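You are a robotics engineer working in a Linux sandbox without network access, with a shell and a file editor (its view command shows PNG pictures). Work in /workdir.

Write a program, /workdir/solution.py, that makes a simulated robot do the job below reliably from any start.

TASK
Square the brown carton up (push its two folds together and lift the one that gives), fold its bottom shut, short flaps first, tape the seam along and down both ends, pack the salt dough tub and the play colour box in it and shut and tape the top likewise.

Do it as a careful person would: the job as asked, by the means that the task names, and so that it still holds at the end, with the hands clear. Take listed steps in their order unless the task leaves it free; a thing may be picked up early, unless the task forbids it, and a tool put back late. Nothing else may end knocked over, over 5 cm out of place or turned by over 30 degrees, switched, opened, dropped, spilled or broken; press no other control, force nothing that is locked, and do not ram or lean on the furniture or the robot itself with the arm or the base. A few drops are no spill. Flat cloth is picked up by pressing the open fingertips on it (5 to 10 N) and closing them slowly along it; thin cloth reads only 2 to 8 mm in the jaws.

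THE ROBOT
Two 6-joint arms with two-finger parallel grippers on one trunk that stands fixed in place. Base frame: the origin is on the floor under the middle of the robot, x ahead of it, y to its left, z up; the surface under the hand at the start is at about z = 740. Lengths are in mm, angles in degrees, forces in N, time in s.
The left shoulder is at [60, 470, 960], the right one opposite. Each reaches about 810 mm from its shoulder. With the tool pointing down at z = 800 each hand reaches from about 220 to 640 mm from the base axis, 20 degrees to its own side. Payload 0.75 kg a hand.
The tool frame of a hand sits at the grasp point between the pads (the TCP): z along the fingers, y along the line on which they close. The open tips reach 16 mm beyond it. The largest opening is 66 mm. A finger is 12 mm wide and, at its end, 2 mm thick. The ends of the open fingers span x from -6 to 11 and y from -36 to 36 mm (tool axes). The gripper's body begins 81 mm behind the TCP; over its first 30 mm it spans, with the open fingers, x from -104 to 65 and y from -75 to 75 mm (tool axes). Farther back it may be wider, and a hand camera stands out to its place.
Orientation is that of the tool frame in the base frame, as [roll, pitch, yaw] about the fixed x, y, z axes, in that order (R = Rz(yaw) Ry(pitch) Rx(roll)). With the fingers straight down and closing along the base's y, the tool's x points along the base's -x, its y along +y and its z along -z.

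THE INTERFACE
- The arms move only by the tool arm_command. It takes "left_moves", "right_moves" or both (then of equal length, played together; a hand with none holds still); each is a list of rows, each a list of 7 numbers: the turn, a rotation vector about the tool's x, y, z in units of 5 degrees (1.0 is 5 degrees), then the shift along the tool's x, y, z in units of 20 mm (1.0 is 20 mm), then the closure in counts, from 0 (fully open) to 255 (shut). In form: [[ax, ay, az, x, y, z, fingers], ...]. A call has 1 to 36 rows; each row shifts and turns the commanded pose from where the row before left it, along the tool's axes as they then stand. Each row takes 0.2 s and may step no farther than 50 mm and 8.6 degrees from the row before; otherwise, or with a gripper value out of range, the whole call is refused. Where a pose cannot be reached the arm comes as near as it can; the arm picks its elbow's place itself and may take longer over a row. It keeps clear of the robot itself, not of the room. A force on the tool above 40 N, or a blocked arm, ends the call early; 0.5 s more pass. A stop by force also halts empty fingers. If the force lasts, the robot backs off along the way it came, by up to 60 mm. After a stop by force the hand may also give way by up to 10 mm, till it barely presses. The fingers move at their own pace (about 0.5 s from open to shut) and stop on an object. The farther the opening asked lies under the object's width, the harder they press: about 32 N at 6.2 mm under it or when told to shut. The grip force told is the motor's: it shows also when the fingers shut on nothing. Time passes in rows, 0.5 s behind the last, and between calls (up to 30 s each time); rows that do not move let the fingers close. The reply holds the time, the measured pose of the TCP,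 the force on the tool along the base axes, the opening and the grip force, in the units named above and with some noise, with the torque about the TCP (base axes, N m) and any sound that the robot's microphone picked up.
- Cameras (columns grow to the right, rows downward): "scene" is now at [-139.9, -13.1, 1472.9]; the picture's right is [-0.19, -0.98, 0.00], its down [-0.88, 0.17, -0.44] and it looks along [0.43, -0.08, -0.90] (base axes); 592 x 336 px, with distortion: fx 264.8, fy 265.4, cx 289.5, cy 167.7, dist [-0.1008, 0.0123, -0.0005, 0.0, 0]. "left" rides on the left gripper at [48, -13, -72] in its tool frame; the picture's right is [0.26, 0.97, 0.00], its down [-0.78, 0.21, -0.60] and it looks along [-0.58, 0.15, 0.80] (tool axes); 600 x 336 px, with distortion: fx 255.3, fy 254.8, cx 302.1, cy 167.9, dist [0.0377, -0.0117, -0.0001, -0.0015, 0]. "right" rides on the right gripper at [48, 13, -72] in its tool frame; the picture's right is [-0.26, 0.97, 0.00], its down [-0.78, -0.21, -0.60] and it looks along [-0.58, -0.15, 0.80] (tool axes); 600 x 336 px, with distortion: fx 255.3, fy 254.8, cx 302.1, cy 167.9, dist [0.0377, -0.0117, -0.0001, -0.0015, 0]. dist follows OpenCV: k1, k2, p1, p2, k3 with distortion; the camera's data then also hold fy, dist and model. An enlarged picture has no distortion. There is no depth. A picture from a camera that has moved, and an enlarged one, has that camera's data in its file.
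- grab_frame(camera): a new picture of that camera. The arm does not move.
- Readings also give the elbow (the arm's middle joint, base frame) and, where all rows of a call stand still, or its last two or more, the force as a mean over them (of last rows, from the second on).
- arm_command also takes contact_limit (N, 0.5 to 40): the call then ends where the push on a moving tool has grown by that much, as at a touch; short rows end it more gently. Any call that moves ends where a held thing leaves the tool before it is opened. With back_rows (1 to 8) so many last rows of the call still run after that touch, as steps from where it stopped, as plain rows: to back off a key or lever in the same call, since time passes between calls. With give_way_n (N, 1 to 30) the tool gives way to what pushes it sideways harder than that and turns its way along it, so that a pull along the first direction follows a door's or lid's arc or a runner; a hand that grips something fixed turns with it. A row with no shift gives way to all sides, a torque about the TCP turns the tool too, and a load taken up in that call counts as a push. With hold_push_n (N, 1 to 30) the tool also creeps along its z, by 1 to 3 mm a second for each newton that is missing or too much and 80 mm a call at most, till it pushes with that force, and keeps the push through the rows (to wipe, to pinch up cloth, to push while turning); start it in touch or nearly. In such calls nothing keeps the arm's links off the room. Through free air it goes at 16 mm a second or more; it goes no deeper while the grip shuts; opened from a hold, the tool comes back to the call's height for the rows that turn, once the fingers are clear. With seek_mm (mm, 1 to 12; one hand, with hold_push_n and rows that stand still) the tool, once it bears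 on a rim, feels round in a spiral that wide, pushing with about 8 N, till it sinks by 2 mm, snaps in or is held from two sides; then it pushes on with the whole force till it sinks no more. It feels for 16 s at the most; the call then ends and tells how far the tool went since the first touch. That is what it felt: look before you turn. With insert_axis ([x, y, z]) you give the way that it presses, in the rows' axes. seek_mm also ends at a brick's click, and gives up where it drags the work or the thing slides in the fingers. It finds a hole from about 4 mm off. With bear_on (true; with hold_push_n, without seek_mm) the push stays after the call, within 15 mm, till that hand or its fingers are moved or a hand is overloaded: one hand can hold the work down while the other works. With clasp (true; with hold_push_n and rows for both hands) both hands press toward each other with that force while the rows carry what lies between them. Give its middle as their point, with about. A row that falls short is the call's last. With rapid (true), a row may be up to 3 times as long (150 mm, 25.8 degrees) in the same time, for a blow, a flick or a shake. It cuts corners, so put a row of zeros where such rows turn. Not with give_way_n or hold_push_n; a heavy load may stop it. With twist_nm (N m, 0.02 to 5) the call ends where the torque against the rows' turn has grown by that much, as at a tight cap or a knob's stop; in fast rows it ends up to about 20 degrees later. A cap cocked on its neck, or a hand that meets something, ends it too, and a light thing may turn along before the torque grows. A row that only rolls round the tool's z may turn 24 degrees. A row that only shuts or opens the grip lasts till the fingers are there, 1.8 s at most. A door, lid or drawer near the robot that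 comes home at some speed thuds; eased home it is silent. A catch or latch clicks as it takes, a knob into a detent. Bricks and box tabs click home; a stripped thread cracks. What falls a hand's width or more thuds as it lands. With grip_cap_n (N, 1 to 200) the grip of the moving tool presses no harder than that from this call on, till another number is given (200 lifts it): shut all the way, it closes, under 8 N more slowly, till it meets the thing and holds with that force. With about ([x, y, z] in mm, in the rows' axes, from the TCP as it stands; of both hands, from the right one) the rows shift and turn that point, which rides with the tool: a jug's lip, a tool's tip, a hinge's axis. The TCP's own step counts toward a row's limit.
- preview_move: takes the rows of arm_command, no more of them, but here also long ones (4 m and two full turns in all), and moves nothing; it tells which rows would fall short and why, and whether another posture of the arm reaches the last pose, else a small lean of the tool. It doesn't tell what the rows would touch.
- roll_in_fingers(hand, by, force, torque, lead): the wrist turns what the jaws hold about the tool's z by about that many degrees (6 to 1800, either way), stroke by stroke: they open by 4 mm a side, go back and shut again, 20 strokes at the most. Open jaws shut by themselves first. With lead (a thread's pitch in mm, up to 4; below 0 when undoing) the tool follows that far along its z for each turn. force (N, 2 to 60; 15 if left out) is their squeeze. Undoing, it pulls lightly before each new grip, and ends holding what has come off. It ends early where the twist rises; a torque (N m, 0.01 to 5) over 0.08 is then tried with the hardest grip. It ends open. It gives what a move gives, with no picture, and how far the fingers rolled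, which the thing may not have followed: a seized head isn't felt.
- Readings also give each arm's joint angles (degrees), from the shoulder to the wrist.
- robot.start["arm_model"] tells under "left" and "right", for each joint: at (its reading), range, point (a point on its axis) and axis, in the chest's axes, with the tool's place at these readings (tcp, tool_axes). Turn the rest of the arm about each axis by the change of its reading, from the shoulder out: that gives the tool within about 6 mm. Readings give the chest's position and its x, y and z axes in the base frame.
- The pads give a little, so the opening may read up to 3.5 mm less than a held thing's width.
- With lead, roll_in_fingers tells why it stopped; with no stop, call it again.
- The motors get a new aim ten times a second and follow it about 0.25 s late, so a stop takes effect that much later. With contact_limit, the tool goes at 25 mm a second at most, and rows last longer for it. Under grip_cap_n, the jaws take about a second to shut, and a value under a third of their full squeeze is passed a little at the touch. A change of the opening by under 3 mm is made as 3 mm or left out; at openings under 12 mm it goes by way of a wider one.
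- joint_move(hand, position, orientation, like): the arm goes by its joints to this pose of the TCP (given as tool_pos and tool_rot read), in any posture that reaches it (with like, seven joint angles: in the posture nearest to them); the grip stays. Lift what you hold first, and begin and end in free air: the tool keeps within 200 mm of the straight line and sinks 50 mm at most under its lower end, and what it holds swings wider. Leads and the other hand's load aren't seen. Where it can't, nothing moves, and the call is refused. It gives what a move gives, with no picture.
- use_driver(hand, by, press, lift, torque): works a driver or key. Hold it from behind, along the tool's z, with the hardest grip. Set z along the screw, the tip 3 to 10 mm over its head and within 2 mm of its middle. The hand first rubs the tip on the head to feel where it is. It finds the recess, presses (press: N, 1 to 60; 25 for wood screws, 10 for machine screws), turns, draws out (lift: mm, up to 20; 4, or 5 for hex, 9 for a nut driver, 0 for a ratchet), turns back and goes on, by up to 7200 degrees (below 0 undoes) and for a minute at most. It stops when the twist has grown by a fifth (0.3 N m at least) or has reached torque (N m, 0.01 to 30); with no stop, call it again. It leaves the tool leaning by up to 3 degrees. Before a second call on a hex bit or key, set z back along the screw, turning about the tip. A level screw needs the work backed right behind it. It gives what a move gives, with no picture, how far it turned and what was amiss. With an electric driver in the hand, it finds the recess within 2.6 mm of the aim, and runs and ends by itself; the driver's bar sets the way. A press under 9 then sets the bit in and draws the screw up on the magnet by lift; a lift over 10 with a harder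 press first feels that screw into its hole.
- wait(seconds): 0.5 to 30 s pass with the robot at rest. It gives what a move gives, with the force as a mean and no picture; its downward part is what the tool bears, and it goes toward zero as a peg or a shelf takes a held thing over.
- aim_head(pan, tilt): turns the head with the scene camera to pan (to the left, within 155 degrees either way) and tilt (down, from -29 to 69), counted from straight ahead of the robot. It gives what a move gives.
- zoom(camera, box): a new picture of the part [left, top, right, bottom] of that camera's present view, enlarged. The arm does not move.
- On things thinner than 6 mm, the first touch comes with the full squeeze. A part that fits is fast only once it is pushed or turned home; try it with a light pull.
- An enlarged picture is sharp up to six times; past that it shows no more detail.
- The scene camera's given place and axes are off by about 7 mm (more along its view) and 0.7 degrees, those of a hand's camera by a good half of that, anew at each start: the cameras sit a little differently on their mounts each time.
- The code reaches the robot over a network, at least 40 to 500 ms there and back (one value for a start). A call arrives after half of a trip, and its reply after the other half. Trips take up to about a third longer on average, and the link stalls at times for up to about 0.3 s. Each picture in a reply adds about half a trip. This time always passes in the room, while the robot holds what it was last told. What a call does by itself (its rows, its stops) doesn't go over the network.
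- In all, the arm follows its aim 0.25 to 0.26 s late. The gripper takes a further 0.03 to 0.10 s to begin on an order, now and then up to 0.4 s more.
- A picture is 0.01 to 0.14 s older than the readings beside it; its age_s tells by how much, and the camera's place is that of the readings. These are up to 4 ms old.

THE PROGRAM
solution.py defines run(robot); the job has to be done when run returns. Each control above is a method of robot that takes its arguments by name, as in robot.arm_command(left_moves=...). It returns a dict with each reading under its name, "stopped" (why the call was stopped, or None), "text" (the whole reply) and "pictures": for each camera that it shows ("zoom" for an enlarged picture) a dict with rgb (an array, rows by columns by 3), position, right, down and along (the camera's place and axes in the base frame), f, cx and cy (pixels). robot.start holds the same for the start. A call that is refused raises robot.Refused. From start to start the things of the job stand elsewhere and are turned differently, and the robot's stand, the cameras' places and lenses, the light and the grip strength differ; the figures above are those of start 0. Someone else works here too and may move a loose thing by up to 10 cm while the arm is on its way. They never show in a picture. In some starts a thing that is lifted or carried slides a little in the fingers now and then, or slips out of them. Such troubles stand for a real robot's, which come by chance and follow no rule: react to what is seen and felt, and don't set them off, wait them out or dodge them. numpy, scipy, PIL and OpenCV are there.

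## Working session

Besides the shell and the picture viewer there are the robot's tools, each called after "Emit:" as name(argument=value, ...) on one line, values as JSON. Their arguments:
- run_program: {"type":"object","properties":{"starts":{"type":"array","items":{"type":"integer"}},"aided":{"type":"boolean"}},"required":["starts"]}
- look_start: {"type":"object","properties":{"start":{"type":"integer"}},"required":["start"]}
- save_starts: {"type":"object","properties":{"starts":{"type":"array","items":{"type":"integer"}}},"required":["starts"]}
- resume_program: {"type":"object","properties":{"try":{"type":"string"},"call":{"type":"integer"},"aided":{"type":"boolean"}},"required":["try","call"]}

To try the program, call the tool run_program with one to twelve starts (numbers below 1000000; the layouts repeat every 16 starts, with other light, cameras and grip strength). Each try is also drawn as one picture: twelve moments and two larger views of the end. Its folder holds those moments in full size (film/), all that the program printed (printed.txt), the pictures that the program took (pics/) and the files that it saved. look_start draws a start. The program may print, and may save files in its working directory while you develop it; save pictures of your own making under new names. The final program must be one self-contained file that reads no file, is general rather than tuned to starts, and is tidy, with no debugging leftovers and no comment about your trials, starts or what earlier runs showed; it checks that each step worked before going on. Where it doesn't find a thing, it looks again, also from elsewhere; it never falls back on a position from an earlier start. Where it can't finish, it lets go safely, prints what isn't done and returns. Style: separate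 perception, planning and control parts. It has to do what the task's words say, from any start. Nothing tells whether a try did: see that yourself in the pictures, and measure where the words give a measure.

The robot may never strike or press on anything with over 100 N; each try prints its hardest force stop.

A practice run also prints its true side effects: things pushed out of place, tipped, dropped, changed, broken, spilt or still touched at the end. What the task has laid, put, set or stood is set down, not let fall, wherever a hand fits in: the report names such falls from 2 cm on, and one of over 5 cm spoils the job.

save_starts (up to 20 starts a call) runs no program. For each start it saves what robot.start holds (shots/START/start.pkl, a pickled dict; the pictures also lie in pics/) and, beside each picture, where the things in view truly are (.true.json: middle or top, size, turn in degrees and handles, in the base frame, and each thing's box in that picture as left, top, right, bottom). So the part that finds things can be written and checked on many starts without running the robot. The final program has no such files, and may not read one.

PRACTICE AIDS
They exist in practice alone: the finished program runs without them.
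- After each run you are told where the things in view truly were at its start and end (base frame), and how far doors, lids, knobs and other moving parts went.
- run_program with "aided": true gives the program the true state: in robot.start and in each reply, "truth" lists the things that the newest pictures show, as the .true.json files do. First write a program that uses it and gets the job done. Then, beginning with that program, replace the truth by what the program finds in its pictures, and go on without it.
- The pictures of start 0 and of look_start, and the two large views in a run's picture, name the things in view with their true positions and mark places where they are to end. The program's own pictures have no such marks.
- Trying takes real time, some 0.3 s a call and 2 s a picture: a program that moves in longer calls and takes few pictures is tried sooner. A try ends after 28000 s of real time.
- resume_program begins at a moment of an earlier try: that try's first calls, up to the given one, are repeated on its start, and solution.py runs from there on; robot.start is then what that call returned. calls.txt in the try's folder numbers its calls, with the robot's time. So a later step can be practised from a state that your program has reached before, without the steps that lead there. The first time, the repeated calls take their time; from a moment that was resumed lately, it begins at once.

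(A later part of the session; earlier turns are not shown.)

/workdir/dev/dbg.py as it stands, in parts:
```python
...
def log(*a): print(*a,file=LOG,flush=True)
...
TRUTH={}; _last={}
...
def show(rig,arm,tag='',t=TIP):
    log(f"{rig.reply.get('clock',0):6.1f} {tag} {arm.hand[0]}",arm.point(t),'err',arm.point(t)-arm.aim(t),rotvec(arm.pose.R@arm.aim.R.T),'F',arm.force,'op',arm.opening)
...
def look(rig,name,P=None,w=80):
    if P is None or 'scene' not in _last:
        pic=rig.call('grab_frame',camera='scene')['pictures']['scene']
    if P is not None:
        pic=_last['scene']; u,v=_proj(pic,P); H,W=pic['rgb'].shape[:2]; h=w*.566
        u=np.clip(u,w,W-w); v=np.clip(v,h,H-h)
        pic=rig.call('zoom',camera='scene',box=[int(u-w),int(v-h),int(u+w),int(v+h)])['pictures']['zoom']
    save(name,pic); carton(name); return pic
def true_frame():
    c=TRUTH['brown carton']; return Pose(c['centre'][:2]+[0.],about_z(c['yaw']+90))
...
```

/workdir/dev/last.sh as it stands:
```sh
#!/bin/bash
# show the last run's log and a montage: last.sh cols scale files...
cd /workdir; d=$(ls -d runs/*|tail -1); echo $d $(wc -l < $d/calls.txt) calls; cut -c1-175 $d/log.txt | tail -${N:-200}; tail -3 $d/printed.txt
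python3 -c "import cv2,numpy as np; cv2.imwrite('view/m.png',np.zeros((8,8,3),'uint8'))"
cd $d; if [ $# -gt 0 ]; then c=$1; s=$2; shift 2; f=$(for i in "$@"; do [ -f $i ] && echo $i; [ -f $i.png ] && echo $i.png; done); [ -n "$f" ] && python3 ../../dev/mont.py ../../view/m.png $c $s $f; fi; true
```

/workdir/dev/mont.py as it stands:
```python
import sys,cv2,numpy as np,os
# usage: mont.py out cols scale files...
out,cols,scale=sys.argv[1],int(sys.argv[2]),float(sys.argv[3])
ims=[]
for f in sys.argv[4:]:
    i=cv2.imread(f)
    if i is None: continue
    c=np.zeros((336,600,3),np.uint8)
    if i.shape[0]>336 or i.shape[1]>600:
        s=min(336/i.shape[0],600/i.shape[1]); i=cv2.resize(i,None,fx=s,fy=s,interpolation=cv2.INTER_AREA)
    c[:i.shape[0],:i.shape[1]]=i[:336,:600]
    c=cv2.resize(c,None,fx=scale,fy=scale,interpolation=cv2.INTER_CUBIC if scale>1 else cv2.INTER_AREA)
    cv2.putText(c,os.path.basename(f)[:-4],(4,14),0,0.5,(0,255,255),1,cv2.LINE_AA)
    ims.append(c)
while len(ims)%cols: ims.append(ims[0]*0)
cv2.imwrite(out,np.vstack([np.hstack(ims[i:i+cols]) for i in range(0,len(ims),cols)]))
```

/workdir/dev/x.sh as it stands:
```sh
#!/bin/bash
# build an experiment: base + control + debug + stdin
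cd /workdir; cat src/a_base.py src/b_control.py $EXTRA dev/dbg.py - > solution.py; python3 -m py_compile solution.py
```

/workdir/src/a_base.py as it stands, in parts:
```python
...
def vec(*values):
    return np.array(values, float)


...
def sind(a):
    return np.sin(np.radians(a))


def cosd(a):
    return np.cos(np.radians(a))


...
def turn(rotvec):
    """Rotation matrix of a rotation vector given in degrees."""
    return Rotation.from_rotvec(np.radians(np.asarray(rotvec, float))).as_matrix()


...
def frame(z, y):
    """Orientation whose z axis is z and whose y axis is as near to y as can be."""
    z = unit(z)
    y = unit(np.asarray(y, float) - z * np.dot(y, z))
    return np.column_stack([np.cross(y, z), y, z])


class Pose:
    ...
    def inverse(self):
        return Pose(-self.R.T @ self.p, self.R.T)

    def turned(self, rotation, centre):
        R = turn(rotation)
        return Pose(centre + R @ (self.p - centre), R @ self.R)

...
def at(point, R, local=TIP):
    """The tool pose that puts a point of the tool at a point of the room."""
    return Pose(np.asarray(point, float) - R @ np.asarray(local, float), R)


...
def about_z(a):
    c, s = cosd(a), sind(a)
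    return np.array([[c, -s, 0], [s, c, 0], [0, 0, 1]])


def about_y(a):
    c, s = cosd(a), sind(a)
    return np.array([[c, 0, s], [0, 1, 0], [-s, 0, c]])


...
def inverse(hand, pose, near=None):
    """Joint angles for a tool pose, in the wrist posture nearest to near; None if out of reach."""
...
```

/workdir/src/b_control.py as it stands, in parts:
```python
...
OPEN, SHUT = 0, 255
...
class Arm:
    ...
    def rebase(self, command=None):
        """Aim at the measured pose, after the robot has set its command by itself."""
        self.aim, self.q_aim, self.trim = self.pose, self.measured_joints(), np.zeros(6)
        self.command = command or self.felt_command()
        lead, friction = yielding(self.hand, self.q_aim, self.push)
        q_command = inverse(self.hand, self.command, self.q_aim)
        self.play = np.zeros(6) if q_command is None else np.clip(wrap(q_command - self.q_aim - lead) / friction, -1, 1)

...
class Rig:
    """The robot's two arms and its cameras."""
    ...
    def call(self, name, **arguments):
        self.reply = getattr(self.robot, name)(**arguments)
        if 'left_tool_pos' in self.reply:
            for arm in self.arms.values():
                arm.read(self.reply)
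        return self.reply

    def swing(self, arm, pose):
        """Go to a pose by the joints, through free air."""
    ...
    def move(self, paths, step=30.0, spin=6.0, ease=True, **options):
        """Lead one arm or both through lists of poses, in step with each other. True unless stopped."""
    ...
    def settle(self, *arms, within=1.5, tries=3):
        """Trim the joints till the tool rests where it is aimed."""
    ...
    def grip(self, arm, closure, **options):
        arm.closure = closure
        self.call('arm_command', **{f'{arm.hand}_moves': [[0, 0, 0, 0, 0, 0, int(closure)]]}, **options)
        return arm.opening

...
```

```bash
cd /workdir; cat > dev/clasp.py <<'EOF'

def clasp_pose(c,tau,rho,t,hand,gap=0,up=1):
    a=vec(cosd(tau),sind(tau),0); n=turn(a*rho)@Z; s=1 if hand=='left' else -1
    z=-s*a*cosd(t)-n*sind(t); x=(n*cosd(t)-s*a*sind(t))*up
    return at(c+s*a*(103.5+gap),frame(z,np.cross(z,x)),(-6*up,0,16))
EOF
EXTRA=dev/clasp.py dev/x.sh <<'EOF'
def run(robot):
    rig=Rig(robot); L,R=rig.left,rig.right
    look(rig,'s0'); C=true_frame(); L.rebase(); R.rebase()
    c=C(0,0,813.5); tau=TRUTH['brown carton']['yaw']+180
    both=lambda c,tau,rho,t,gap=0:{a:clasp_pose(c,tau,rho,t,a.hand,gap) for a in (L,R)}
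    L.closure=R.closure=OPEN
    rig.move({L:L.aim+vec(0,80,40),R:R.aim+vec(0,-20,40)})
    for a in (L,R): rig.swing(a,clasp_pose(c+80*Z,tau,-20,35,a.hand,40))
    rig.move(both(c,tau,-20,35,15)); rig.settle(L,R); show(rig,L,'pre'); show(rig,R,'pre'); look(rig,'a',c,100)
    rig.move(both(c,tau,-20,35,0),step=6); look(rig,'b',c,100)
    def push(tau,F):
        a=vec(cosd(tau),sind(tau),0); L.push=-a*F+.45*Z; R.push=a*F+.45*Z
    push(tau,7); rig.move({L:[L.aim]*2,R:[R.aim]*2}); show(rig,L,'clasp'); show(rig,R,'clasp'); look(rig,'c',c,100)
    c1=vec(370,-30,895)
    rig.move(both(c+vec(-10,0,40),tau,-20,35),step=10); show(rig,L,'lift'); show(rig,R,'lift'); look(rig,'d',c,100)
    rig.move(both(c1,90,10,30),step=10,spin=4); show(rig,L,'r'); show(rig,R,'r'); look(rig,'e',c,100)
    rig.move(both(c1,90,40,30),step=10,spin=4); show(rig,L,'r'); show(rig,R,'r'); look(rig,'f',c,100)
    rig.move(both(c1-15*Z,90,70,25),step=10,spin=4); show(rig,L,'r'); show(rig,R,'r'); look(rig,'g',c,100)
    c2=vec(370,-30,858)
    rig.move(both(c2,90,70,25),step=5); show(rig,L,'dn'); show(rig,R,'dn'); look(rig,'h',c,100)
    push(90,0); rig.move(both(c2,90,70,25,20),step=6); look(rig,'i',c,100)
    rig.move(both(c2+100*Z,90,70,25,50)); look(rig,'j',c,100)
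    for k,v in TRUTH.items():
        if 'carton' in k: log(v)
EOF
```

```text
(no output)
```

Emit:
resume_program(try="034_start12", call=99, aided=true)

```text
start 12: the program ran to its end; ended at 276 s after 24 calls; force stops 0; side effects: none; picture: runs/035_start12/film.png
truly, at the start (base frame, mm): brown carton middle [403.0, 5.0, 742.0], turned -90.0 degrees; salt dough tub middle [442.0, 196.0, 771.0], turned 13.0 degrees; brown carton inside top [361.0, 5.0, 813.0], turned -90.0 degrees; play colour box middle [466.0, 296.0, 765.0], turned -91.0 degrees; brown carton back bottom flap middle [319.0, -135.0, 751.0], turned to 0.0 degrees (shut 90.0, open 0.0); brown carton back wall middle [403.0, -135.0, 751.0], turned to 178.0 degrees (shut 90.0, open 0.0); brown carton front bottom flap middle [319.0, 5.0, 742.0], turned to 0.0 degrees (shut 90.0, open 0.0); brown carton left bottom flap middle [323.0, 35.0, 748.0], turned to 0.0 degrees (shut 90.0, open 0.0); brown carton back top flap middle [487.0, -135.0, 751.0], turned to 0.0 degrees (shut 90.0, open 0.0); brown carton left wall middle [403.0, 35.0, 748.0], turned to 2.0 degrees (shut 90.0, open 0.0); brown carton front top flap middle [487.0, 5.0, 742.0], turned to 0.0 degrees (shut 90.0, open 0.0); brown carton left top flap middle [483.0, 35.0, 748.0], turned to 0.0 degrees (shut 90.0, open 0.0); pin cap middle [423.0, 450.0, 749.0], turned 90.0 degrees; press piston middle [528.0, 445.0, 777.0], turned 90.0 degrees; noodle die middle [328.0, 450.0, 747.0], turned 90.0 degrees; red tape gun middle [442.0, -371.0, 769.0], turned 10.0 degrees
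truly, at the end (base frame, mm): brown carton middle [372.0, 130.0, 742.0], turned -89.0 degrees; salt dough tub middle [301.0, 340.0, 771.0], turned 13.0 degrees; brown carton inside top [330.0, 129.0, 813.0], turned -89.0 degrees; play colour box middle [466.0, 296.0, 765.0], turned -91.0 degrees; brown carton back wall middle [373.0, 57.0, 865.0], turned to 121.7 degrees (shut 90.0, open 0.0); brown carton back top flap middle [457.0, 58.0, 865.0], turned to 0.0 degrees (shut 90.0, open 0.0); brown carton back bottom flap middle [289.0, 55.0, 865.0], turned to 0.0 degrees (shut 90.0, open 0.0); brown carton left wall middle [370.0, 195.0, 804.0], turned to 58.3 degrees (shut 90.0, open 0.0); brown carton left top flap middle [450.0, 196.0, 804.0], turned to -0.0 degrees (shut 90.0, open 0.0); brown carton left bottom flap middle [290.0, 193.0, 804.0], turned to -0.0 degrees (shut 90.0, open 0.0); brown carton right wall middle [374.0, -8.0, 802.0], turned to 58.3 degrees (shut 90.0, open 0.0); brown carton right top flap middle [454.0, -7.0, 802.0], turned to 0.0 degrees (shut 90.0, open 0.0); brown carton right bottom flap middle [294.0, -10.0, 802.0], turned to 0.0 degrees (shut 90.0, open 0.0); brown carton front bottom flap middle [288.0, 128.0, 742.0], turned to 0.4 degrees (shut 90.0, open 0.0); red tape gun middle [442.0, -371.0, 769.0], turned 10.0 degrees; pin cap middle [423.0, 450.0, 749.0], turned 90.0 degrees
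truly, parts that move: brown carton back bottom flap turns from 90 (shut) to 0 (open) degrees: 0 at the start, 0 to 0 on the way, 0 at the end; brown carton back wall turns from 90 (shut) to 0 (open) degrees: 178 at the start, 45 to 178 on the way, 121.7 at the end; brown carton front bottom flap turns from 90 (shut) to 0 (open) degrees: 0 at the start, 0 to 0.5 on the way, 0.4 at the end; brown carton left bottom flap turns from 90 (shut) to 0 (open) degrees: 0 at the start, 0 to 0 on the way, -0 at the end; brown carton back top flap turns from 90 (shut) to 0 (open) degrees: 0 at the start, 0 to 0 on the way, 0 at the end; brown carton left wall turns from 90 (shut) to 0 (open) degrees: 2 at the start, 2 to 135 on the way, 58.3 at the end; brown carton front top flap turns from 90 (shut) to 0 (open) degrees: 0 at the start, 0 to 0 on the way, 0 at the end; brown carton left top flap turns from 90 (shut) to 0 (open) degrees: 0 at the start, 0 to 0 on the way, -0 at the end
```

```bash
cd /workdir; dev/last.sh 3 0.8 a c d e f g h i j | sed 's/[a-z]*f=-\?0 \?//g'
```

```text
runs/035_start12 123 calls
   T s0 ([400.0, 18.0, 742.0], -90.0, 0) bw=87 lw=93 rw=93
 260.0 pre l [398.8 132.8 817.4] err [ 0.5 -0.2 -0.7] [ 0.3  0.  -0.1] F [-4.6  3.6  4.9] op 66.0
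 260.0 pre r [399.6 -97.5 818.1] err [ 1.3 -0.5 -0.1] [-0.2 -0.2  0. ] F [-3.7 -4.7  4.3] op 66.0
   T a ([400.0, 18.0, 742.0], -90.0, 0) bw=87 lw=93 rw=93
   T b ([402.0, 18.0, 742.0], -89.0, 0) bw=93 lw=87 rw=87
 262.4 clasp l [401.8 122.2 815.3] err [ 3.5  4.1 -2.8] [0.4 0.1 0.9] F [-3.9 13.3  2.4] op 66.0
 262.4 clasp r [402.8 -86.7 815.1] err [ 4.5 -4.7 -3.1] [-0.5  0.  -0.8] F [ -5.5 -13.2   2.2] op 65.8
   T c ([407.0, 18.0, 743.0], -86.0, 1) bw=93 lw=87 rw=87
 264.1 lift l [389.8 121.4 856.4] err [ 1.5  3.3 -1.8] [ 0.6 -0.4  0.1] F [ 7.2  5.8 -6.1] op 66.0
 264.1 lift r [394.2 -87.4 856.1] err [ 5.9 -5.3 -2. ] [-0.4  0.1 -0.9] F [ 7.6 -4.8 -6.9] op 65.8
   T d ([405.0, 18.0, 744.0], -87.0, 1) bw=93 lw=87 rw=87
 266.4 r l [362.2  61.9 902. ] err [-8.7 -8.6  1.9] [-0.1 -0.3 -1.5] F [-7.2  4.8  1.3] op 66.0
 266.4 r r [ 364.5 -122.2  903.4] err [-6.4  8.3  3.3] [ 0.3 -0.3  1.3] F [-1.9 -0.1 -5.4] op 66.0
   T e ([377.0, 35.0, 742.0], -94.0, 0) bw=108 lw=72 rw=72
 268.7 r l [366.2  61.  903.9] err [-7.1 -9.5  5. ] [-0.6 -0.7 -1.3] F [-6.8  3.   4. ] op 65.8
 268.7 r r [ 366.4 -121.6  900.1] err [-6.9  8.9  1.1] [ 0.1 -0.2  1.4] F [-7.9 -1.5  2.3] op 66.0
   T f ([377.0, 35.0, 742.0], -94.0, 0) bw=108 lw=72 rw=72
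 271.1 r l [367.3  61.4 886.3] err [-7.8 -9.5  4.4] [-0.6 -0.6 -1.4] F [-7.4  2.9  4.7] op 65.5
 271.1 r r [ 368.2 -121.6  883.2] err [-6.9  9.4  1.4] [-0.  -0.5  1.4] F [-7.1 -2.7  3.9] op 66.0
   T g ([365.0, 81.0, 742.0], -91.0, 0) bw=133 lw=47 rw=47
 272.7 dn l [367.3  61.4 864.9] err [-7.9 -9.6  5. ] [-0.9 -0.4 -1.2] F [-7.1  4.1  6. ] op 65.5
 272.7 dn r [ 368.4 -121.9  861. ] err [-6.7  9.1  1.1] [ 0.1 -0.2  1.5] F [-7.7 -2.1  4. ] op 66.0
   T h ([365.0, 99.0, 742.0], -90.0, 0) bw=145 lw=35 rw=35
   T i ([372.0, 130.0, 742.0], -89.0, 0) bw=147 lw=33 rw=33
   T j ([372.0, 130.0, 742.0], -89.0, 0) bw=122 lw=58 rw=58
{'name': 'brown carton', 'centre': [372.0, 130.0, 742.0], 'size': [200.0, 96.0, 4.0], 'yaw': -89.0, 'tilt': 0, 'foot_top_z': [740.0, 743.0]}
{'name': 'brown carton back wall', 'centre': [373.0, 57.0, 865.0], 'moves': 'turns', 'axis': [-1.0, -0.02, 0.0], 'pivot': [375.0, -43.0, 863.0], 'now': 121.7, 'shut_open': [90
{'name': 'brown carton back top flap', 'centre': [457.0, 58.0, 865.0], 'handles': [[484.0, 59.0, 865.0]], 'moves': 'turns', 'axis': [-0.02, 1.0, 0.0], 'pivot': [421.0, 57.0, 8
{'name': 'brown carton back bottom flap', 'centre': [289.0, 55.0, 865.0], 'handles': [[263.0, 22.0, 865.0]], 'moves': 'turns', 'axis': [0.02, -1.0, 0.0], 'pivot': [325.0, 56.0
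{'name': 'brown carton right wall', 'centre': [374.0, -8.0, 802.0], 'moves': 'turns', 'axis': [-1.0, -0.02, 0.0], 'pivot': [374.0, 30.0, 743.0], 'now': 58.3, 'shut_open': [90.
{'name': 'brown carton right top flap', 'centre': [454.0, -7.0, 802.0], 'handles': [[481.0, -6.0, 802.0]], 'moves': 'turns', 'axis': [0.01, -0.53, 0.85], 'pivot': [418.0, -7.0
{'name': 'brown carton left wall', 'centre': [370.0, 195.0, 804.0], 'moves': 'turns', 'axis': [-1.0, -0.02, 0.0], 'pivot': [371.0, 157.0, 863.0], 'now': 58.3, 'shut_open': [90
{'name': 'brown carton right bottom flap', 'centre': [294.0, -10.0, 802.0], 'handles': [[267.0, 1.0, 783.0]], 'moves': 'turns', 'axis': [-0.01, 0.53, -0.85], 'pivot': [330.0, 
{'name': 'brown carton left top flap', 'centre': [450.0, 196.0, 804.0], 'handles': [[478.0, 197.0, 804.0]], 'moves': 'turns', 'axis': [-0.01, 0.53, -0.85], 'pivot': [415.0, 19
{'name': 'brown carton left bottom flap', 'centre': [290.0, 193.0, 804.0], 'handles': [[263.0, 181.0, 823.0]], 'moves': 'turns', 'axis': [0.01, -0.53, 0.85], 'pivot': [326.0, 
{'name': 'brown carton front bottom flap', 'centre': [288.0, 128.0, 742.0], 'handles': [[260.0, 160.0, 742.0]], 'moves': 'turns', 'axis': [-0.02, 1.0, 0.0], 'pivot': [323.0, 1
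{'name': 'carton leaflet', 'centre': [767.0, -65.0, 873.0], 'size': [420.0, 193.0, 265.0], 'yaw': -90.0, 'tilt': 0, 'foot_top_z': [740.0, 1005.0]}
{'name': 'brown carton inside', 'top': [330.0, 129.0, 813.0], 'size': [188.0, 128.0], 'yaw': -89.0}
```

View /workdir/view/m.png

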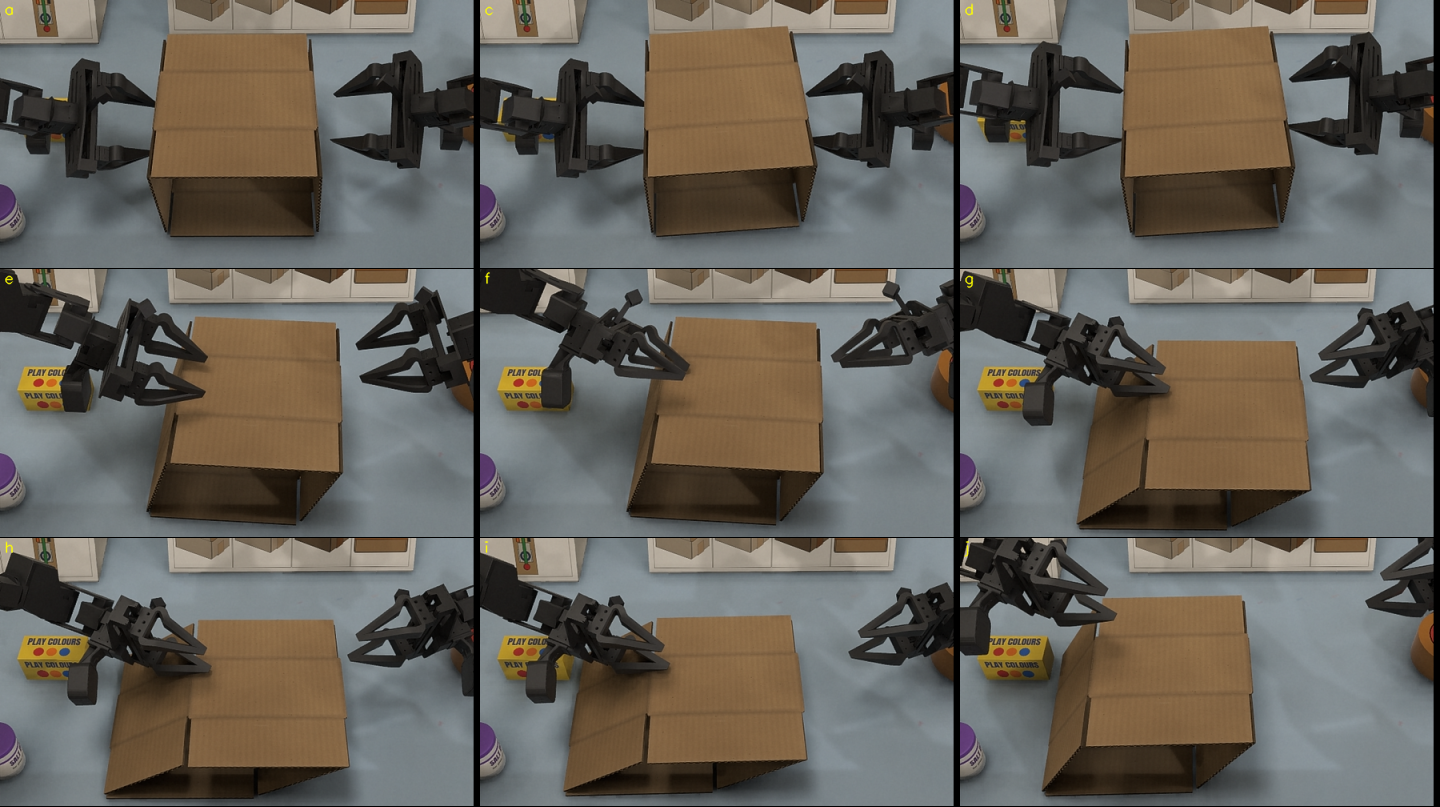

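```bash
cd /workdir; N=0 dev/last.sh 2 1.4 a b c d >/dev/null
```

```text
(no output)
```

View /workdir/view/m.png

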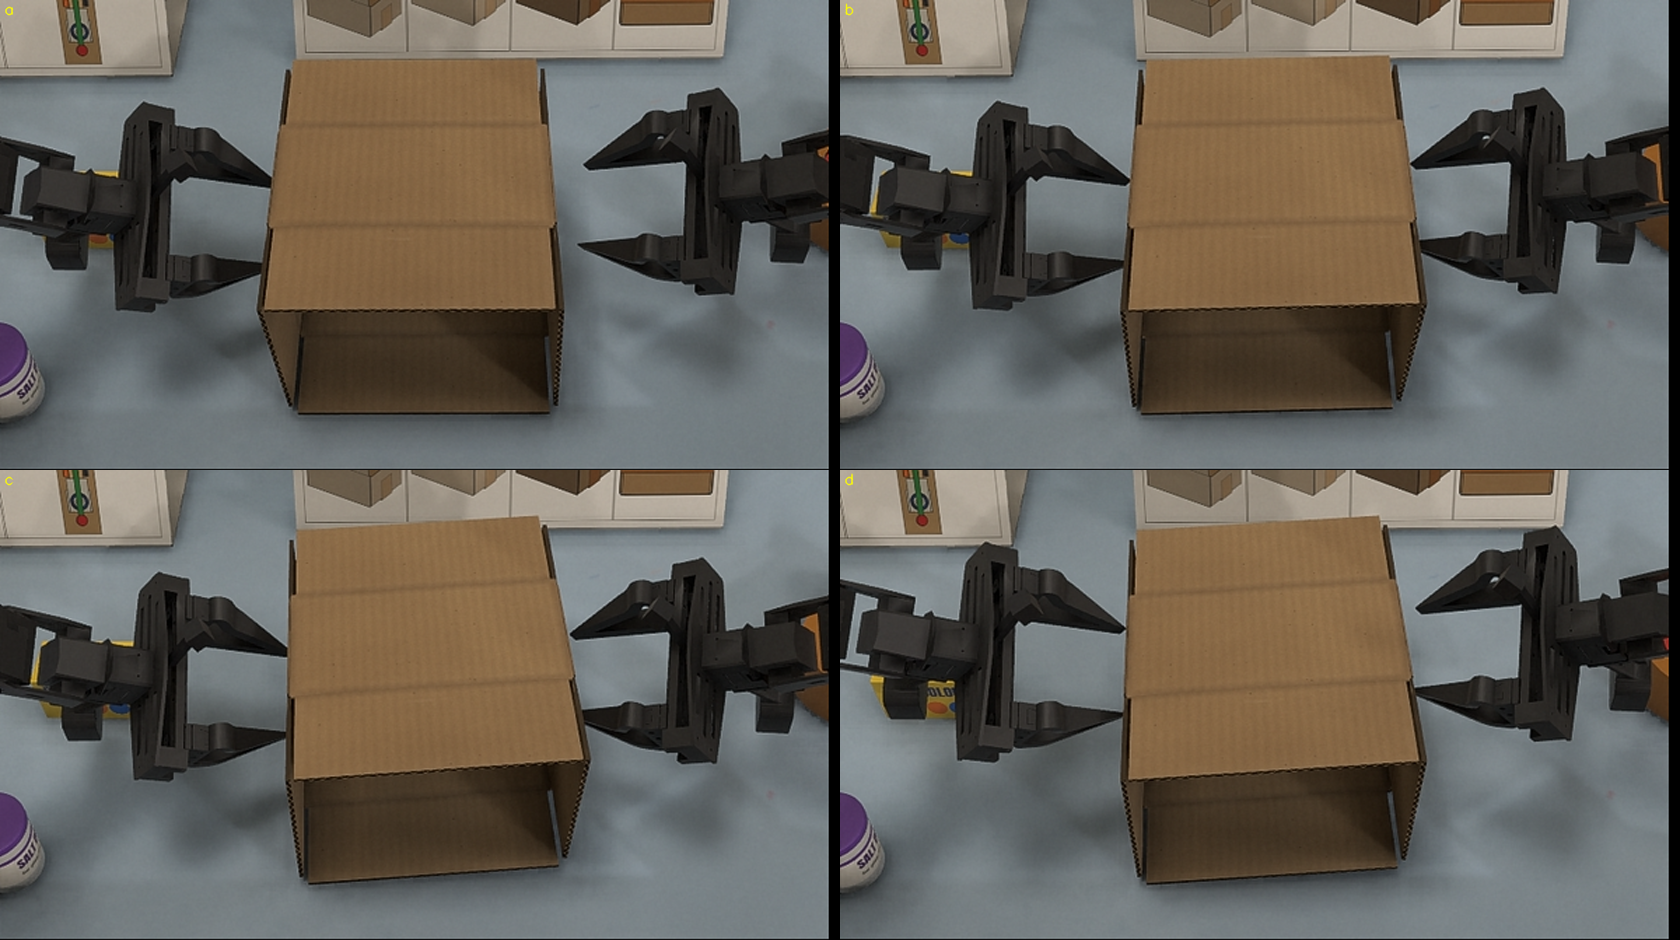

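```bash
cd /workdir; EXTRA=dev/clasp.py dev/x.sh <<'EOF'
def run(robot):
    rig=Rig(robot); L,R=rig.left,rig.right
    look(rig,'s0'); C=true_frame(); L.rebase(); R.rebase()
    c=C(0,0,813.5); tau=TRUTH['brown carton']['yaw']+180
    both=lambda c,tau,rho,t,gap=0:{a:clasp_pose(c,tau,rho,t,a.hand,gap) for a in (L,R)}
    L.closure=R.closure=SHUT
    rig.move({L:L.aim+vec(0,80,40),R:R.aim+vec(0,-20,40)})
    for a in (L,R): rig.swing(a,clasp_pose(c+80*Z,tau,0,35,a.hand,40))
    def push(tau,F):
        a=vec(cosd(tau),sind(tau),0); L.push=-a*F; R.push=a*F
    for k,(F,t) in enumerate([(5,35),(12,35),(8,20)]):
        C=true_frame(); c=C(0,0,813.5); tau=TRUTH['brown carton']['yaw']+180
        rig.move(both(c,tau,0,t,20)); rig.settle(L,R)
        rig.move(both(c,tau,0,t,6),step=6); show(rig,L,'in'); show(rig,R,'in')
        push(tau,F); rig.move({L:[L.aim]*2,R:[R.aim]*2}); show(rig,L,'clasp'); show(rig,R,'clasp'); look(rig,f'c{k}',c,100)
        for h in (8,16,30):
            rig.move(both(c+h*Z,tau,0,t,6),step=3); show(rig,L,'lift'); show(rig,R,'lift'); look(rig,f'd{k}',c,100)
        rig.call('wait',seconds=3); look(rig,f'e{k}',c,100)
        h=TRUTH['brown carton']['centre'][2]-742
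        rig.move(both(c+(30-h)*Z,tau,0,t,6),step=5)
        push(tau,0); rig.move(both(c+(30-h)*Z,tau,0,t,25),step=6); look(rig,f'f{k}',c,100)
EOF
```

```text
(no output)
```

Emit:
resume_program(try="034_start12", call=99, aided=true)

```text
start 12: the program ran to its end; ended at 302 s after 50 calls; force stops 0; side effects: none; picture: runs/036_start12/film.png
truly, at the start (base frame, mm): brown carton middle [403.0, 5.0, 742.0], turned -90.0 degrees; salt dough tub middle [442.0, 196.0, 771.0], turned 13.0 degrees; brown carton inside top [361.0, 5.0, 813.0], turned -90.0 degrees; play colour box middle [466.0, 296.0, 765.0], turned -91.0 degrees; brown carton back bottom flap middle [319.0, -135.0, 751.0], turned to 0.0 degrees (shut 90.0, open 0.0); brown carton back wall middle [403.0, -135.0, 751.0], turned to 178.0 degrees (shut 90.0, open 0.0); brown carton front bottom flap middle [319.0, 5.0, 742.0], turned to 0.0 degrees (shut 90.0, open 0.0); brown carton left bottom flap middle [323.0, 35.0, 748.0], turned to 0.0 degrees (shut 90.0, open 0.0); brown carton back top flap middle [487.0, -135.0, 751.0], turned to 0.0 degrees (shut 90.0, open 0.0); brown carton left wall middle [403.0, 35.0, 748.0], turned to 2.0 degrees (shut 90.0, open 0.0); brown carton front top flap middle [487.0, 5.0, 742.0], turned to 0.0 degrees (shut 90.0, open 0.0); brown carton left top flap middle [483.0, 35.0, 748.0], turned to 0.0 degrees (shut 90.0, open 0.0); pin cap middle [423.0, 450.0, 749.0], turned 90.0 degrees; press piston middle [528.0, 445.0, 777.0], turned 90.0 degrees; noodle die middle [328.0, 450.0, 747.0], turned 90.0 degrees; red tape gun middle [442.0, -371.0, 769.0], turned 10.0 degrees
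truly, at the end (base frame, mm): brown carton middle [408.0, 67.0, 742.0], turned -82.0 degrees; salt dough tub middle [301.0, 340.0, 771.0], turned 13.0 degrees; brown carton inside top [366.0, 61.0, 813.0], turned -82.0 degrees; play colour box middle [466.0, 296.0, 765.0], turned -91.0 degrees; brown carton left wall middle [396.0, 155.0, 813.0], turned to 79.0 degrees (shut 90.0, open 0.0); brown carton right wall middle [423.0, -47.0, 812.0], turned to 79.0 degrees (shut 90.0, open 0.0); brown carton left top flap middle [475.0, 165.0, 813.0], turned to -0.0 degrees (shut 90.0, open 0.0); brown carton right top flap middle [502.0, -37.0, 812.0], turned to 0.0 degrees (shut 90.0, open 0.0); brown carton left bottom flap middle [317.0, 144.0, 813.0], turned to -0.0 degrees (shut 90.0, open 0.0); brown carton right bottom flap middle [343.0, -58.0, 812.0], turned to 0.0 degrees (shut 90.0, open 0.0); brown carton back wall middle [411.0, 41.0, 883.0], turned to 101.0 degrees (shut 90.0, open 0.0); brown carton back top flap middle [494.0, 52.0, 883.0], turned to 0.0 degrees (shut 90.0, open 0.0); brown carton back bottom flap middle [328.0, 30.0, 883.0], turned to 0.0 degrees (shut 90.0, open 0.0); brown carton front top flap middle [491.0, 78.0, 742.0], turned to 0.3 degrees (shut 90.0, open 0.0); brown carton front bottom flap middle [324.0, 56.0, 742.0], turned to 0.4 degrees (shut 90.0, open 0.0); pin cap middle [423.0, 450.0, 749.0], turned 90.0 degrees
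truly, parts that move: brown carton back bottom flap turns from 90 (shut) to 0 (open) degrees: 0 at the start, 0 to 0 on the way, 0 at the end; brown carton back wall turns from 90 (shut) to 0 (open) degrees: 178 at the start, 87.3 to 178 on the way, 101 at the end; brown carton front bottom flap turns from 90 (shut) to 0 (open) degrees: 0 at the start, 0 to 0.4 on the way, 0.4 at the end; brown carton left bottom flap turns from 90 (shut) to 0 (open) degrees: 0 at the start, 0 to 0 on the way, -0 at the end; brown carton back top flap turns from 90 (shut) to 0 (open) degrees: 0 at the start, 0 to 0 on the way, 0 at the end; brown carton left wall turns from 90 (shut) to 0 (open) degrees: 2 at the start, 2 to 92.7 on the way, 79 at the end; brown carton front top flap turns from 90 (shut) to 0 (open) degrees: 0 at the start, 0 to 0.3 on the way, 0.3 at the end; brown carton left top flap turns from 90 (shut) to 0 (open) degrees: 0 at the start, 0 to 0 on the way, -0 at the end
```

```bash
cd /workdir; dev/last.sh 3 0.8 c0 d0 e0 c1 d1 e1 c2 d2 e2 | sed 's/[a-z]*f=-\?0 \?//g'
```

```text
runs/036_start12 149 calls
   T s0 ([400.0, 18.0, 742.0], -90.0, 0) bw=87 lw=93 rw=93
 260.6 in l [401.  123.2 818.1] err [ 1.  -0.9 -0.3] [-0.1 -0.1  0.3] F [-5.6  4.6  3.3] op 0.0
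 260.6 in r [401.5 -87.9 818.4] err [ 1.5  0.1 -0. ] [-0.1  0.1 -0.1] F [-5.6 -5.2  3.6] op 0.0
 261.6 clasp l [400.9 121.5 818.2] err [ 0.9 -2.6 -0.2] [-0.1  0.1  0.3] F [-3.2  6.7  2. ] op 0.0
 261.6 clasp r [401.3 -86.7 817.7] err [ 1.3  1.3 -0.7] [-0.2  0.  -0.2] F [-2.8 -6.6  2. ] op 0.0
   T c0 ([402.0, 17.0, 742.0], -89.0, 0) bw=92 lw=88 rw=88
 262.9 lift l [399.9 121.7 827. ] err [-0.1 -2.3  0.5] [ 0.3 -0.3 -0.3] F [ 2.8  4.5 -5.8] op 0.0
 262.9 lift r [401.7 -85.9 826.2] err [ 1.7  2.2 -0.2] [ 0.  -0.6  0.1] F [ 4.6 -1.6 -6.8] op 0.0
   T d0 ([405.0, 18.0, 742.0], -87.0, 0) bw=92 lw=88 rw=88
 264.2 lift l [400.6 121.6 834.8] err [ 0.6 -2.4  0.3] [ 0.3 -0.6 -0.2] F [ 4.2  2.7 -6. ] op 0.0
 264.2 lift r [402.6 -86.1 834. ] err [ 2.6  2.  -0.4] [ 0.1 -0.7 -0.1] F [ 6.2 -1.4 -6.6] op 0.0
   T d0 ([405.0, 18.0, 742.0], -87.0, 0) bw=92 lw=88 rw=88
 265.9 lift l [399.3 121.7 849.8] err [-0.7 -2.3  1.3] [ 0.3 -0.5 -0.4] F [ 2.2  3.  -5.6] op 0.0
 265.9 lift r [401.8 -86.5 849.5] err [1.8 1.6 1.1] [ 0.1 -0.5 -0. ] F [ 4.7 -0.7 -6.1] op 0.0
   T d0 ([405.0, 18.0, 742.0], -87.0, 0) bw=92 lw=88 rw=88
   T e0 ([405.0, 18.0, 742.0], -87.0, 0) bw=92 lw=88 rw=88
   T f0 ([405.0, 18.0, 742.0], -87.0, 0) bw=92 lw=88 rw=88
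 274.4 in l [399.8 123.5 819. ] err [ 0.4 -0.4  0.6] [ 0.  -0.2 -0.1] F [-6.5  3.5  3.1] op 0.0
 274.4 in r [412.2 -87.9 817.9] err [ 1.6  0.  -0.5] [ 0.1  0.1 -0.2] F [-6.6 -5.7  3.3] op 0.0
 275.4 clasp l [398.8 121.3 818.4] err [-0.6 -2.6 -0. ] [ 0.1 -0.2 -0.1] F [-5.7 12.   3.1] op 0.0
 275.4 clasp r [411.4 -85.7 818.3] err [ 0.9  2.2 -0.1] [ 0.  -0.1 -0.1] F [ -4.1 -13.2   4.3] op 0.0
   T c1 ([410.0, 14.0, 745.0], -84.0, 2) bw=92 lw=88 rw=88
 276.7 lift l [397.8 120.9 825.9] err [-1.6 -3.1 -0.6] [ 0.3 -0.6 -0.8] F [ 2.7  6.9 -6.4] op 0.0
 276.7 lift r [412.3 -85.6 827.1] err [1.8 2.3 0.7] [-0.1 -0.6 -0. ] F [ 6.2 -6.1 -7. ] op 0.0
   T d1 ([411.0, 15.0, 752.0], -83.0, 6) bw=97 lw=83 rw=83
 278.0 lift l [386.8 107.7 837.9] err [-12.7 -16.2   3.5] [-0.5 -0.8 -2.3] F [ 0.4  0.3 -5.1] op 0.0
 278.0 lift r [395.5 -69.3 837.4] err [-15.   18.6   3. ] [ 0.4 -0.5  2.5] F [ 5.   0.6 -6.9] op 0.0
   T d1 ([405.0, 32.0, 780.0], -85.0, 23) bw=126 lw=54 rw=54
 279.7 lift l [386.7 107.8 852.7] err [-12.8 -16.1   4.3] [-0.4 -0.5 -2.3] F [ 0.5  1.4 -6.5] op 0.0
 279.7 lift r [394.6 -69.9 851.2] err [-16.   18.    2.8] [ 0.3 -0.3  2.5] F [ 1.5 -1.8 -5.3] op 0.0
   T d1 ([405.0, 35.0, 780.0], -85.0, 23) bw=126 lw=54 rw=54
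   T e1 ([405.0, 36.0, 780.0], -85.0, 23) bw=126 lw=54 rw=54
   T f1 ([406.0, 55.0, 742.0], -86.0, 0) bw=115 lw=65 rw=65
 290.6 in l [398.7 161.5 818.9] err [ 0.2 -0.7 -0.3] [ 0.2 -0.3  0. ] F [-4.7  2.7  4.6] op 0.0
 290.6 in r [414.4 -52.5 819.5] err [ 0.9 -0.3  0.3] [0.1 0.3 0.2] F [-5.6 -4.9  4.6] op 0.0
 291.6 clasp l [395.5 156.  819.6] err [-3.  -6.2  0.5] [ 0.1 -0.1 -0.5] F [-6.1  5.7  4.7] op 0.0
 291.6 clasp r [407.  -44.8 819.5] err [-6.5  7.4  0.3] [0.1 0.4 0.8] F [-4.7 -8.2  3.2] op 0.0
   T c2 ([402.0, 62.0, 742.0], -87.0, 0) bw=97 lw=83 rw=83
 292.9 lift l [393.  155.4 828.5] err [-5.5 -6.8  1.4] [ 0.1 -0.2 -1.2] F [ 6.1  1.  -7.1] op 0.0
 292.9 lift r [404.2 -44.7 826.3] err [-9.3  7.5 -0.9] [0.1 0.5 1.1] F [ 8.   1.6 -7.3] op 0.0
   T d2 ([401.0, 60.0, 745.0], -86.0, 2) bw=97 lw=83 rw=83
 294.1 lift l [391.8 155.3 836.4] err [-6.7 -6.9  1.3] [ 0.1 -0.2 -1.4] F [ 5.7  0.8 -6.7] op 0.0
 294.1 lift r [403.  -43.8 834.6] err [-10.5   8.4  -0.6] [0.2 0.4 1.3] F [ 7.5  2.9 -7.9] op 0.0
   T d2 ([400.0, 59.0, 749.0], -87.0, 4) bw=98 lw=82 rw=82
 296.1 lift l [391.7 154.5 850.3] err [-6.8 -7.7  1.2] [ 0.1 -0.3 -1.4] F [ 6.1  1.1 -6.2] op 0.0
 296.1 lift r [402.3 -43.5 849.4] err [-11.2   8.6   0.3] [-0.1  0.4  1.5] F [ 7.4  1.9 -7.5] op 0.0
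   T d2 ([408.0, 63.0, 752.0], -82.0, 6) bw=102 lw=78 rw=78
   T e2 ([407.0, 63.0, 752.0], -83.0, 6) bw=102 lw=78 rw=78
   T f2 ([408.0, 67.0, 742.0], -82.0, 0) bw=101 lw=79 rw=79
```

View /workdir/view/m.png

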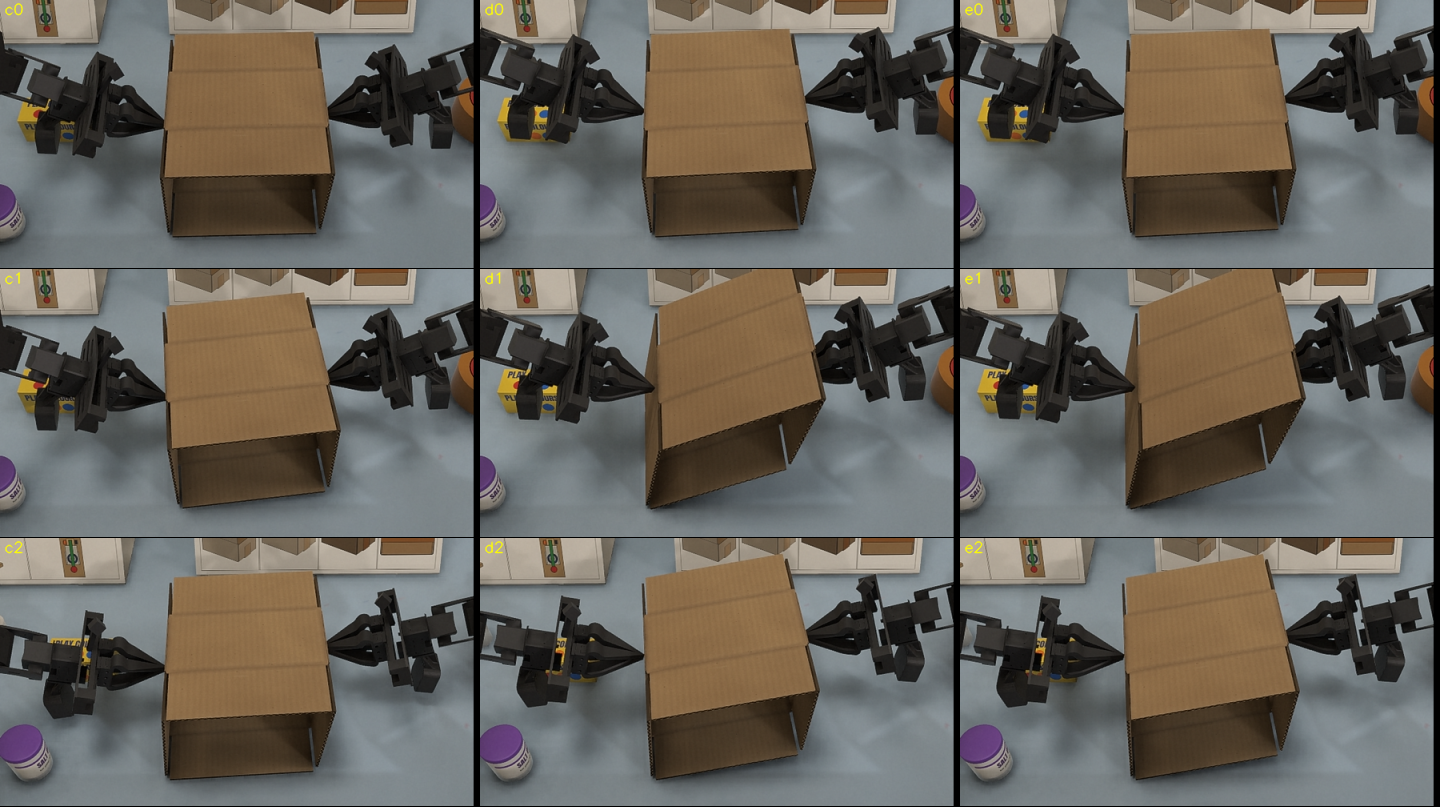

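```bash
cd /workdir
dev/x.sh <<'EOF'
def run(robot):
    rig=Rig(robot); L,R=rig.left,rig.right
    look(rig,'s0'); C=true_frame(); L.rebase(); R.rebase()
    c=C(0,0,813.5)
    L.closure=OPEN
    rig.move({L:L.aim+vec(0,80,40)})
    z=C.R@about_z(-20)@about_y(8)@X
    Rg=frame(z,Z)
    if Rg[1,0]<0: Rg=frame(z,-Z)
    g=at(C(-87,0,885),Rg); log(inverse('left',g), Rg)
    rig.swing(L,g-z*70+40*Z)
    rig.move({L:g-z*60}); rig.settle(L); look(rig,'a',c,100)
    rig.move({L:g},step=10); show(rig,L,'in'); look(rig,'b',c,100)
    rig.grip(L,SHUT); rig.grip(L,SHUT); show(rig,L,'grip'); look(rig,'c',c,100)
    rig.move({L:g+25*Z},step=8); look(rig,'d',c,100); rig.call('wait',seconds=5); look(rig,'d',c,100)
    # roll about the far lower edge while it slides toward the robot
    edge=C(119,0,740)
    for k,a in enumerate((20,45,70,90)):
        p=g.turned(C.R@vec(0,a,0),edge)+vec(-np.interp(a,(0,45,90),(0,150,230)),-a*.5,3)
        log(inverse('left',p),p.p)
        rig.move({L:p},step=12,spin=4); show(rig,L,f'a{a}'); look(rig,f'e{k}',c+40*Z,110)
    rig.grip(L,150); look(rig,'f',c+40*Z,110)
    rig.move({L:L.aim-L.aim.R[:,2]*70}); look(rig,'g',c+40*Z,110)
    for k,v in TRUTH.items():
        if 'carton' in k: log(k,v.get('centre'),v.get('now'))
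EOF
```

```text
(no output)
```

Emit:
resume_program(try="034_start12", call=99, aided=true)

```text
start 12: the program crashed; ended at 276 s after 20 calls; force stops 0; side effects: none; picture: runs/037_start12/film.png
truly, at the start (base frame, mm): brown carton middle [403.0, 5.0, 742.0], turned -90.0 degrees; salt dough tub middle [442.0, 196.0, 771.0], turned 13.0 degrees; brown carton inside top [361.0, 5.0, 813.0], turned -90.0 degrees; play colour box middle [466.0, 296.0, 765.0], turned -91.0 degrees; brown carton back bottom flap middle [319.0, -135.0, 751.0], turned to 0.0 degrees (shut 90.0, open 0.0); brown carton back wall middle [403.0, -135.0, 751.0], turned to 178.0 degrees (shut 90.0, open 0.0); brown carton front bottom flap middle [319.0, 5.0, 742.0], turned to 0.0 degrees (shut 90.0, open 0.0); brown carton left bottom flap middle [323.0, 35.0, 748.0], turned to 0.0 degrees (shut 90.0, open 0.0); brown carton back top flap middle [487.0, -135.0, 751.0], turned to 0.0 degrees (shut 90.0, open 0.0); brown carton left wall middle [403.0, 35.0, 748.0], turned to 2.0 degrees (shut 90.0, open 0.0); brown carton front top flap middle [487.0, 5.0, 742.0], turned to 0.0 degrees (shut 90.0, open 0.0); brown carton left top flap middle [483.0, 35.0, 748.0], turned to 0.0 degrees (shut 90.0, open 0.0); pin cap middle [423.0, 450.0, 749.0], turned 90.0 degrees; press piston middle [528.0, 445.0, 777.0], turned 90.0 degrees; noodle die middle [328.0, 450.0, 747.0], turned 90.0 degrees; red tape gun middle [442.0, -371.0, 769.0], turned 10.0 degrees
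truly, at the end (base frame, mm): brown carton middle [389.0, 22.0, 742.0], turned -84.0 degrees; salt dough tub middle [301.0, 340.0, 771.0], turned 13.0 degrees; play colour box middle [466.0, 296.0, 765.0], turned -91.0 degrees; brown carton back wall middle [389.0, 21.0, 885.0], turned to 90.2 degrees (shut 90.0, open 0.0); brown carton back top flap middle [472.0, 31.0, 885.0], turned to 0.0 degrees (shut 90.0, open 0.0); brown carton back bottom flap middle [306.0, 12.0, 885.0], turned to 1.5 degrees (shut 90.0, open 0.0); brown carton right wall middle [400.0, -80.0, 814.0], turned to 89.8 degrees (shut 90.0, open 0.0); brown carton right bottom flap middle [320.0, -88.0, 813.0], turned to 0.0 degrees (shut 90.0, open 0.0); brown carton right top flap middle [479.0, -71.0, 813.0], turned to 0.0 degrees (shut 90.0, open 0.0); brown carton left wall middle [378.0, 123.0, 814.0], turned to 89.8 degrees (shut 90.0, open 0.0); brown carton left top flap middle [457.0, 132.0, 814.0], turned to -0.0 degrees (shut 90.0, open 0.0); brown carton left bottom flap middle [298.0, 115.0, 814.0], turned to -1.5 degrees (shut 90.0, open 0.0); red tape gun middle [442.0, -371.0, 769.0], turned 10.0 degrees; brown carton front bottom flap middle [305.0, 13.0, 742.0], turned to 1.2 degrees (shut 90.0, open 0.0); carton leaflet middle [767.0, -65.0, 873.0], turned -90.0 degrees
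truly, parts that move: brown carton back bottom flap turns from 90 (shut) to 0 (open) degrees: 0 at the start, 0 to 1.5 on the way, 1.5 at the end; brown carton back wall turns from 90 (shut) to 0 (open) degrees: 178 at the start, 87.3 to 178 on the way, 90.2 at the end; brown carton front bottom flap turns from 90 (shut) to 0 (open) degrees: 0 at the start, 0 to 1.2 on the way, 1.2 at the end; brown carton left bottom flap turns from 90 (shut) to 0 (open) degrees: 0 at the start, -1.5 to 0 on the way, -1.5 at the end; brown carton back top flap turns from 90 (shut) to 0 (open) degrees: 0 at the start, 0 to 0 on the way, 0 at the end; brown carton left wall turns from 90 (shut) to 0 (open) degrees: 2 at the start, 2 to 92.7 on the way, 89.8 at the end; brown carton front top flap turns from 90 (shut) to 0 (open) degrees: 0 at the start, 0 to 0 on the way, 0 at the end; brown carton left top flap turns from 90 (shut) to 0 (open) degrees: 0 at the start, 0 to 0 on the way, -0 at the end
Traceback (most recent call last):
  File "solution.py", line 405, in run
    rig.move({L:p},step=12,spin=4); show(rig,L,f'a{a}'); look(rig,f'e{k}',c+40*Z,110)
    ~~~~~~~~^^^^^^^^^^^^^^^^^^^^^^
  File "solution.py", line 269, in move
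    return all(self.play(moments[i:i + 36], **options) for i in range(0, len(moments), 36))
  File "solution.py", line 269, in <genexpr>
    return all(self.play(moments[i:i + 36], **options) for i in range(0, len(moments), 36))
               ~~~~~~~~~^^^^^^^^^^^^^^^^^^^^^^^^^^^^^^
  File "solution.py", line 278, in play
    rows[f'{arm.hand}_moves'].append(arm.row_to(moment[arm]))
                                     ~~~~~~~~~~^^^^^^^^^^^^^
  File "solution.py", line 210, in row_to
    raise Failed(f'the {self.hand} hand cannot reach {aim.p.round()}')
<run_path>.Failed: the left hand cannot reach [436. -22. 964.]
```

```bash
cd /workdir; dev/last.sh 3 0.8 a c d e0 e1 e2 e3 f g | sed 's/[a-z]*f=-\?0 \?//g'
```

```text
runs/037_start12 119 calls
   T s0 ([400.0, 18.0, 742.0], -90.0, 0) bw=87 lw=93 rw=93
[-82.1  35.6 112.3 110.   68.7 -59.7] [[ 0.3  0.1  0.9]
 [ 0.9 -0.  -0.3]
 [ 0.   1.  -0.1]]
   T a ([389.0, 22.0, 742.0], -84.0, 0) bbf=2 bw=90 fbf=1 lbf=-2 lw=90 rw=90
   ! arm_command left hand out of reach, approached as far as the arm can: row 1 (row 1: the arm would meet the robot's body; short by 8.0 mm and 0.0 degrees)
 259.6 in l [257.5  37.1 894.7] err [0. 0. 0.] [0. 0. 0.] F [-2.   7.4  5.9] op 66.0
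   T b ([389.0, 22.0, 742.0], -84.0, 0) bbf=2 bw=90 fbf=1 lbf=-2 lw=90 rw=90
 261.7 grip l [258.3  36.7 894.7] err [ 0.8 -0.4  0. ] [-0.1  0.   0.1] F [-1.2  7.4  5.7] op 0.0
   T c ([389.0, 22.0, 742.0], -84.0, 0) bbf=2 bw=90 fbf=1 lbf=-2 lw=90 rw=90
   T d ([389.0, 22.0, 742.0], -84.0, 0) bbf=2 bw=90 fbf=1 lbf=-2 lw=90 rw=90
   T d ([389.0, 22.0, 742.0], -84.0, 0) bbf=2 bw=90 fbf=1 lbf=-2 lw=90 rw=90
[-79.8  18.9 107.5  84.2  49.3 -33.8] [295.1  13.4 956.9]
 271.4 a20 l [316.7  11.2 952.4] err [8.3 3.2 2.7] [-0.7 -0.5  1. ] F [-0.3  0.9 -4.8] op 0.0
   T e0 ([389.0, 22.0, 742.0], -84.0, 0) bbf=2 bw=90 fbf=1 lbf=-2 lw=90 rw=90
[-70.1  15.5  89.8  34.6  46.4  11.4] [ 316.9    0.9 1003.3]
 273.5 a45 l [335.1   0.2 993. ] err [9.2 4.7 1.8] [-0.5 -0.3  0.9] F [-4.5  8.9 -2.1] op 0.0
   T e1 ([389.0, 22.0, 742.0], -84.0, 0) bbf=2 bw=90 fbf=1 lbf=-2 lw=90 rw=90
[-55.   30.9  59.4  -2.5  67.   40.4] [ 387.4  -11.6 1000.9]
 275.6 a70 l [400.3  -9.9 987.9] err [9.9 7.1 1.7] [-0.3 -0.2  1.2] F [-8.3 11.5 -3.8] op 0.0
   T e2 ([389.0, 22.0, 742.0], -84.0, 0) bbf=2 bw=90 fbf=1 lbf=-2 lw=90 rw=90
None [436.2 -21.6 963.9]
  File "solution.py", line 210, in row_to
    raise Failed(f'the {self.hand} hand cannot reach {aim.p.round()}')
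<run_path>.Failed: the left hand cannot reach [436. -22. 964.]
```

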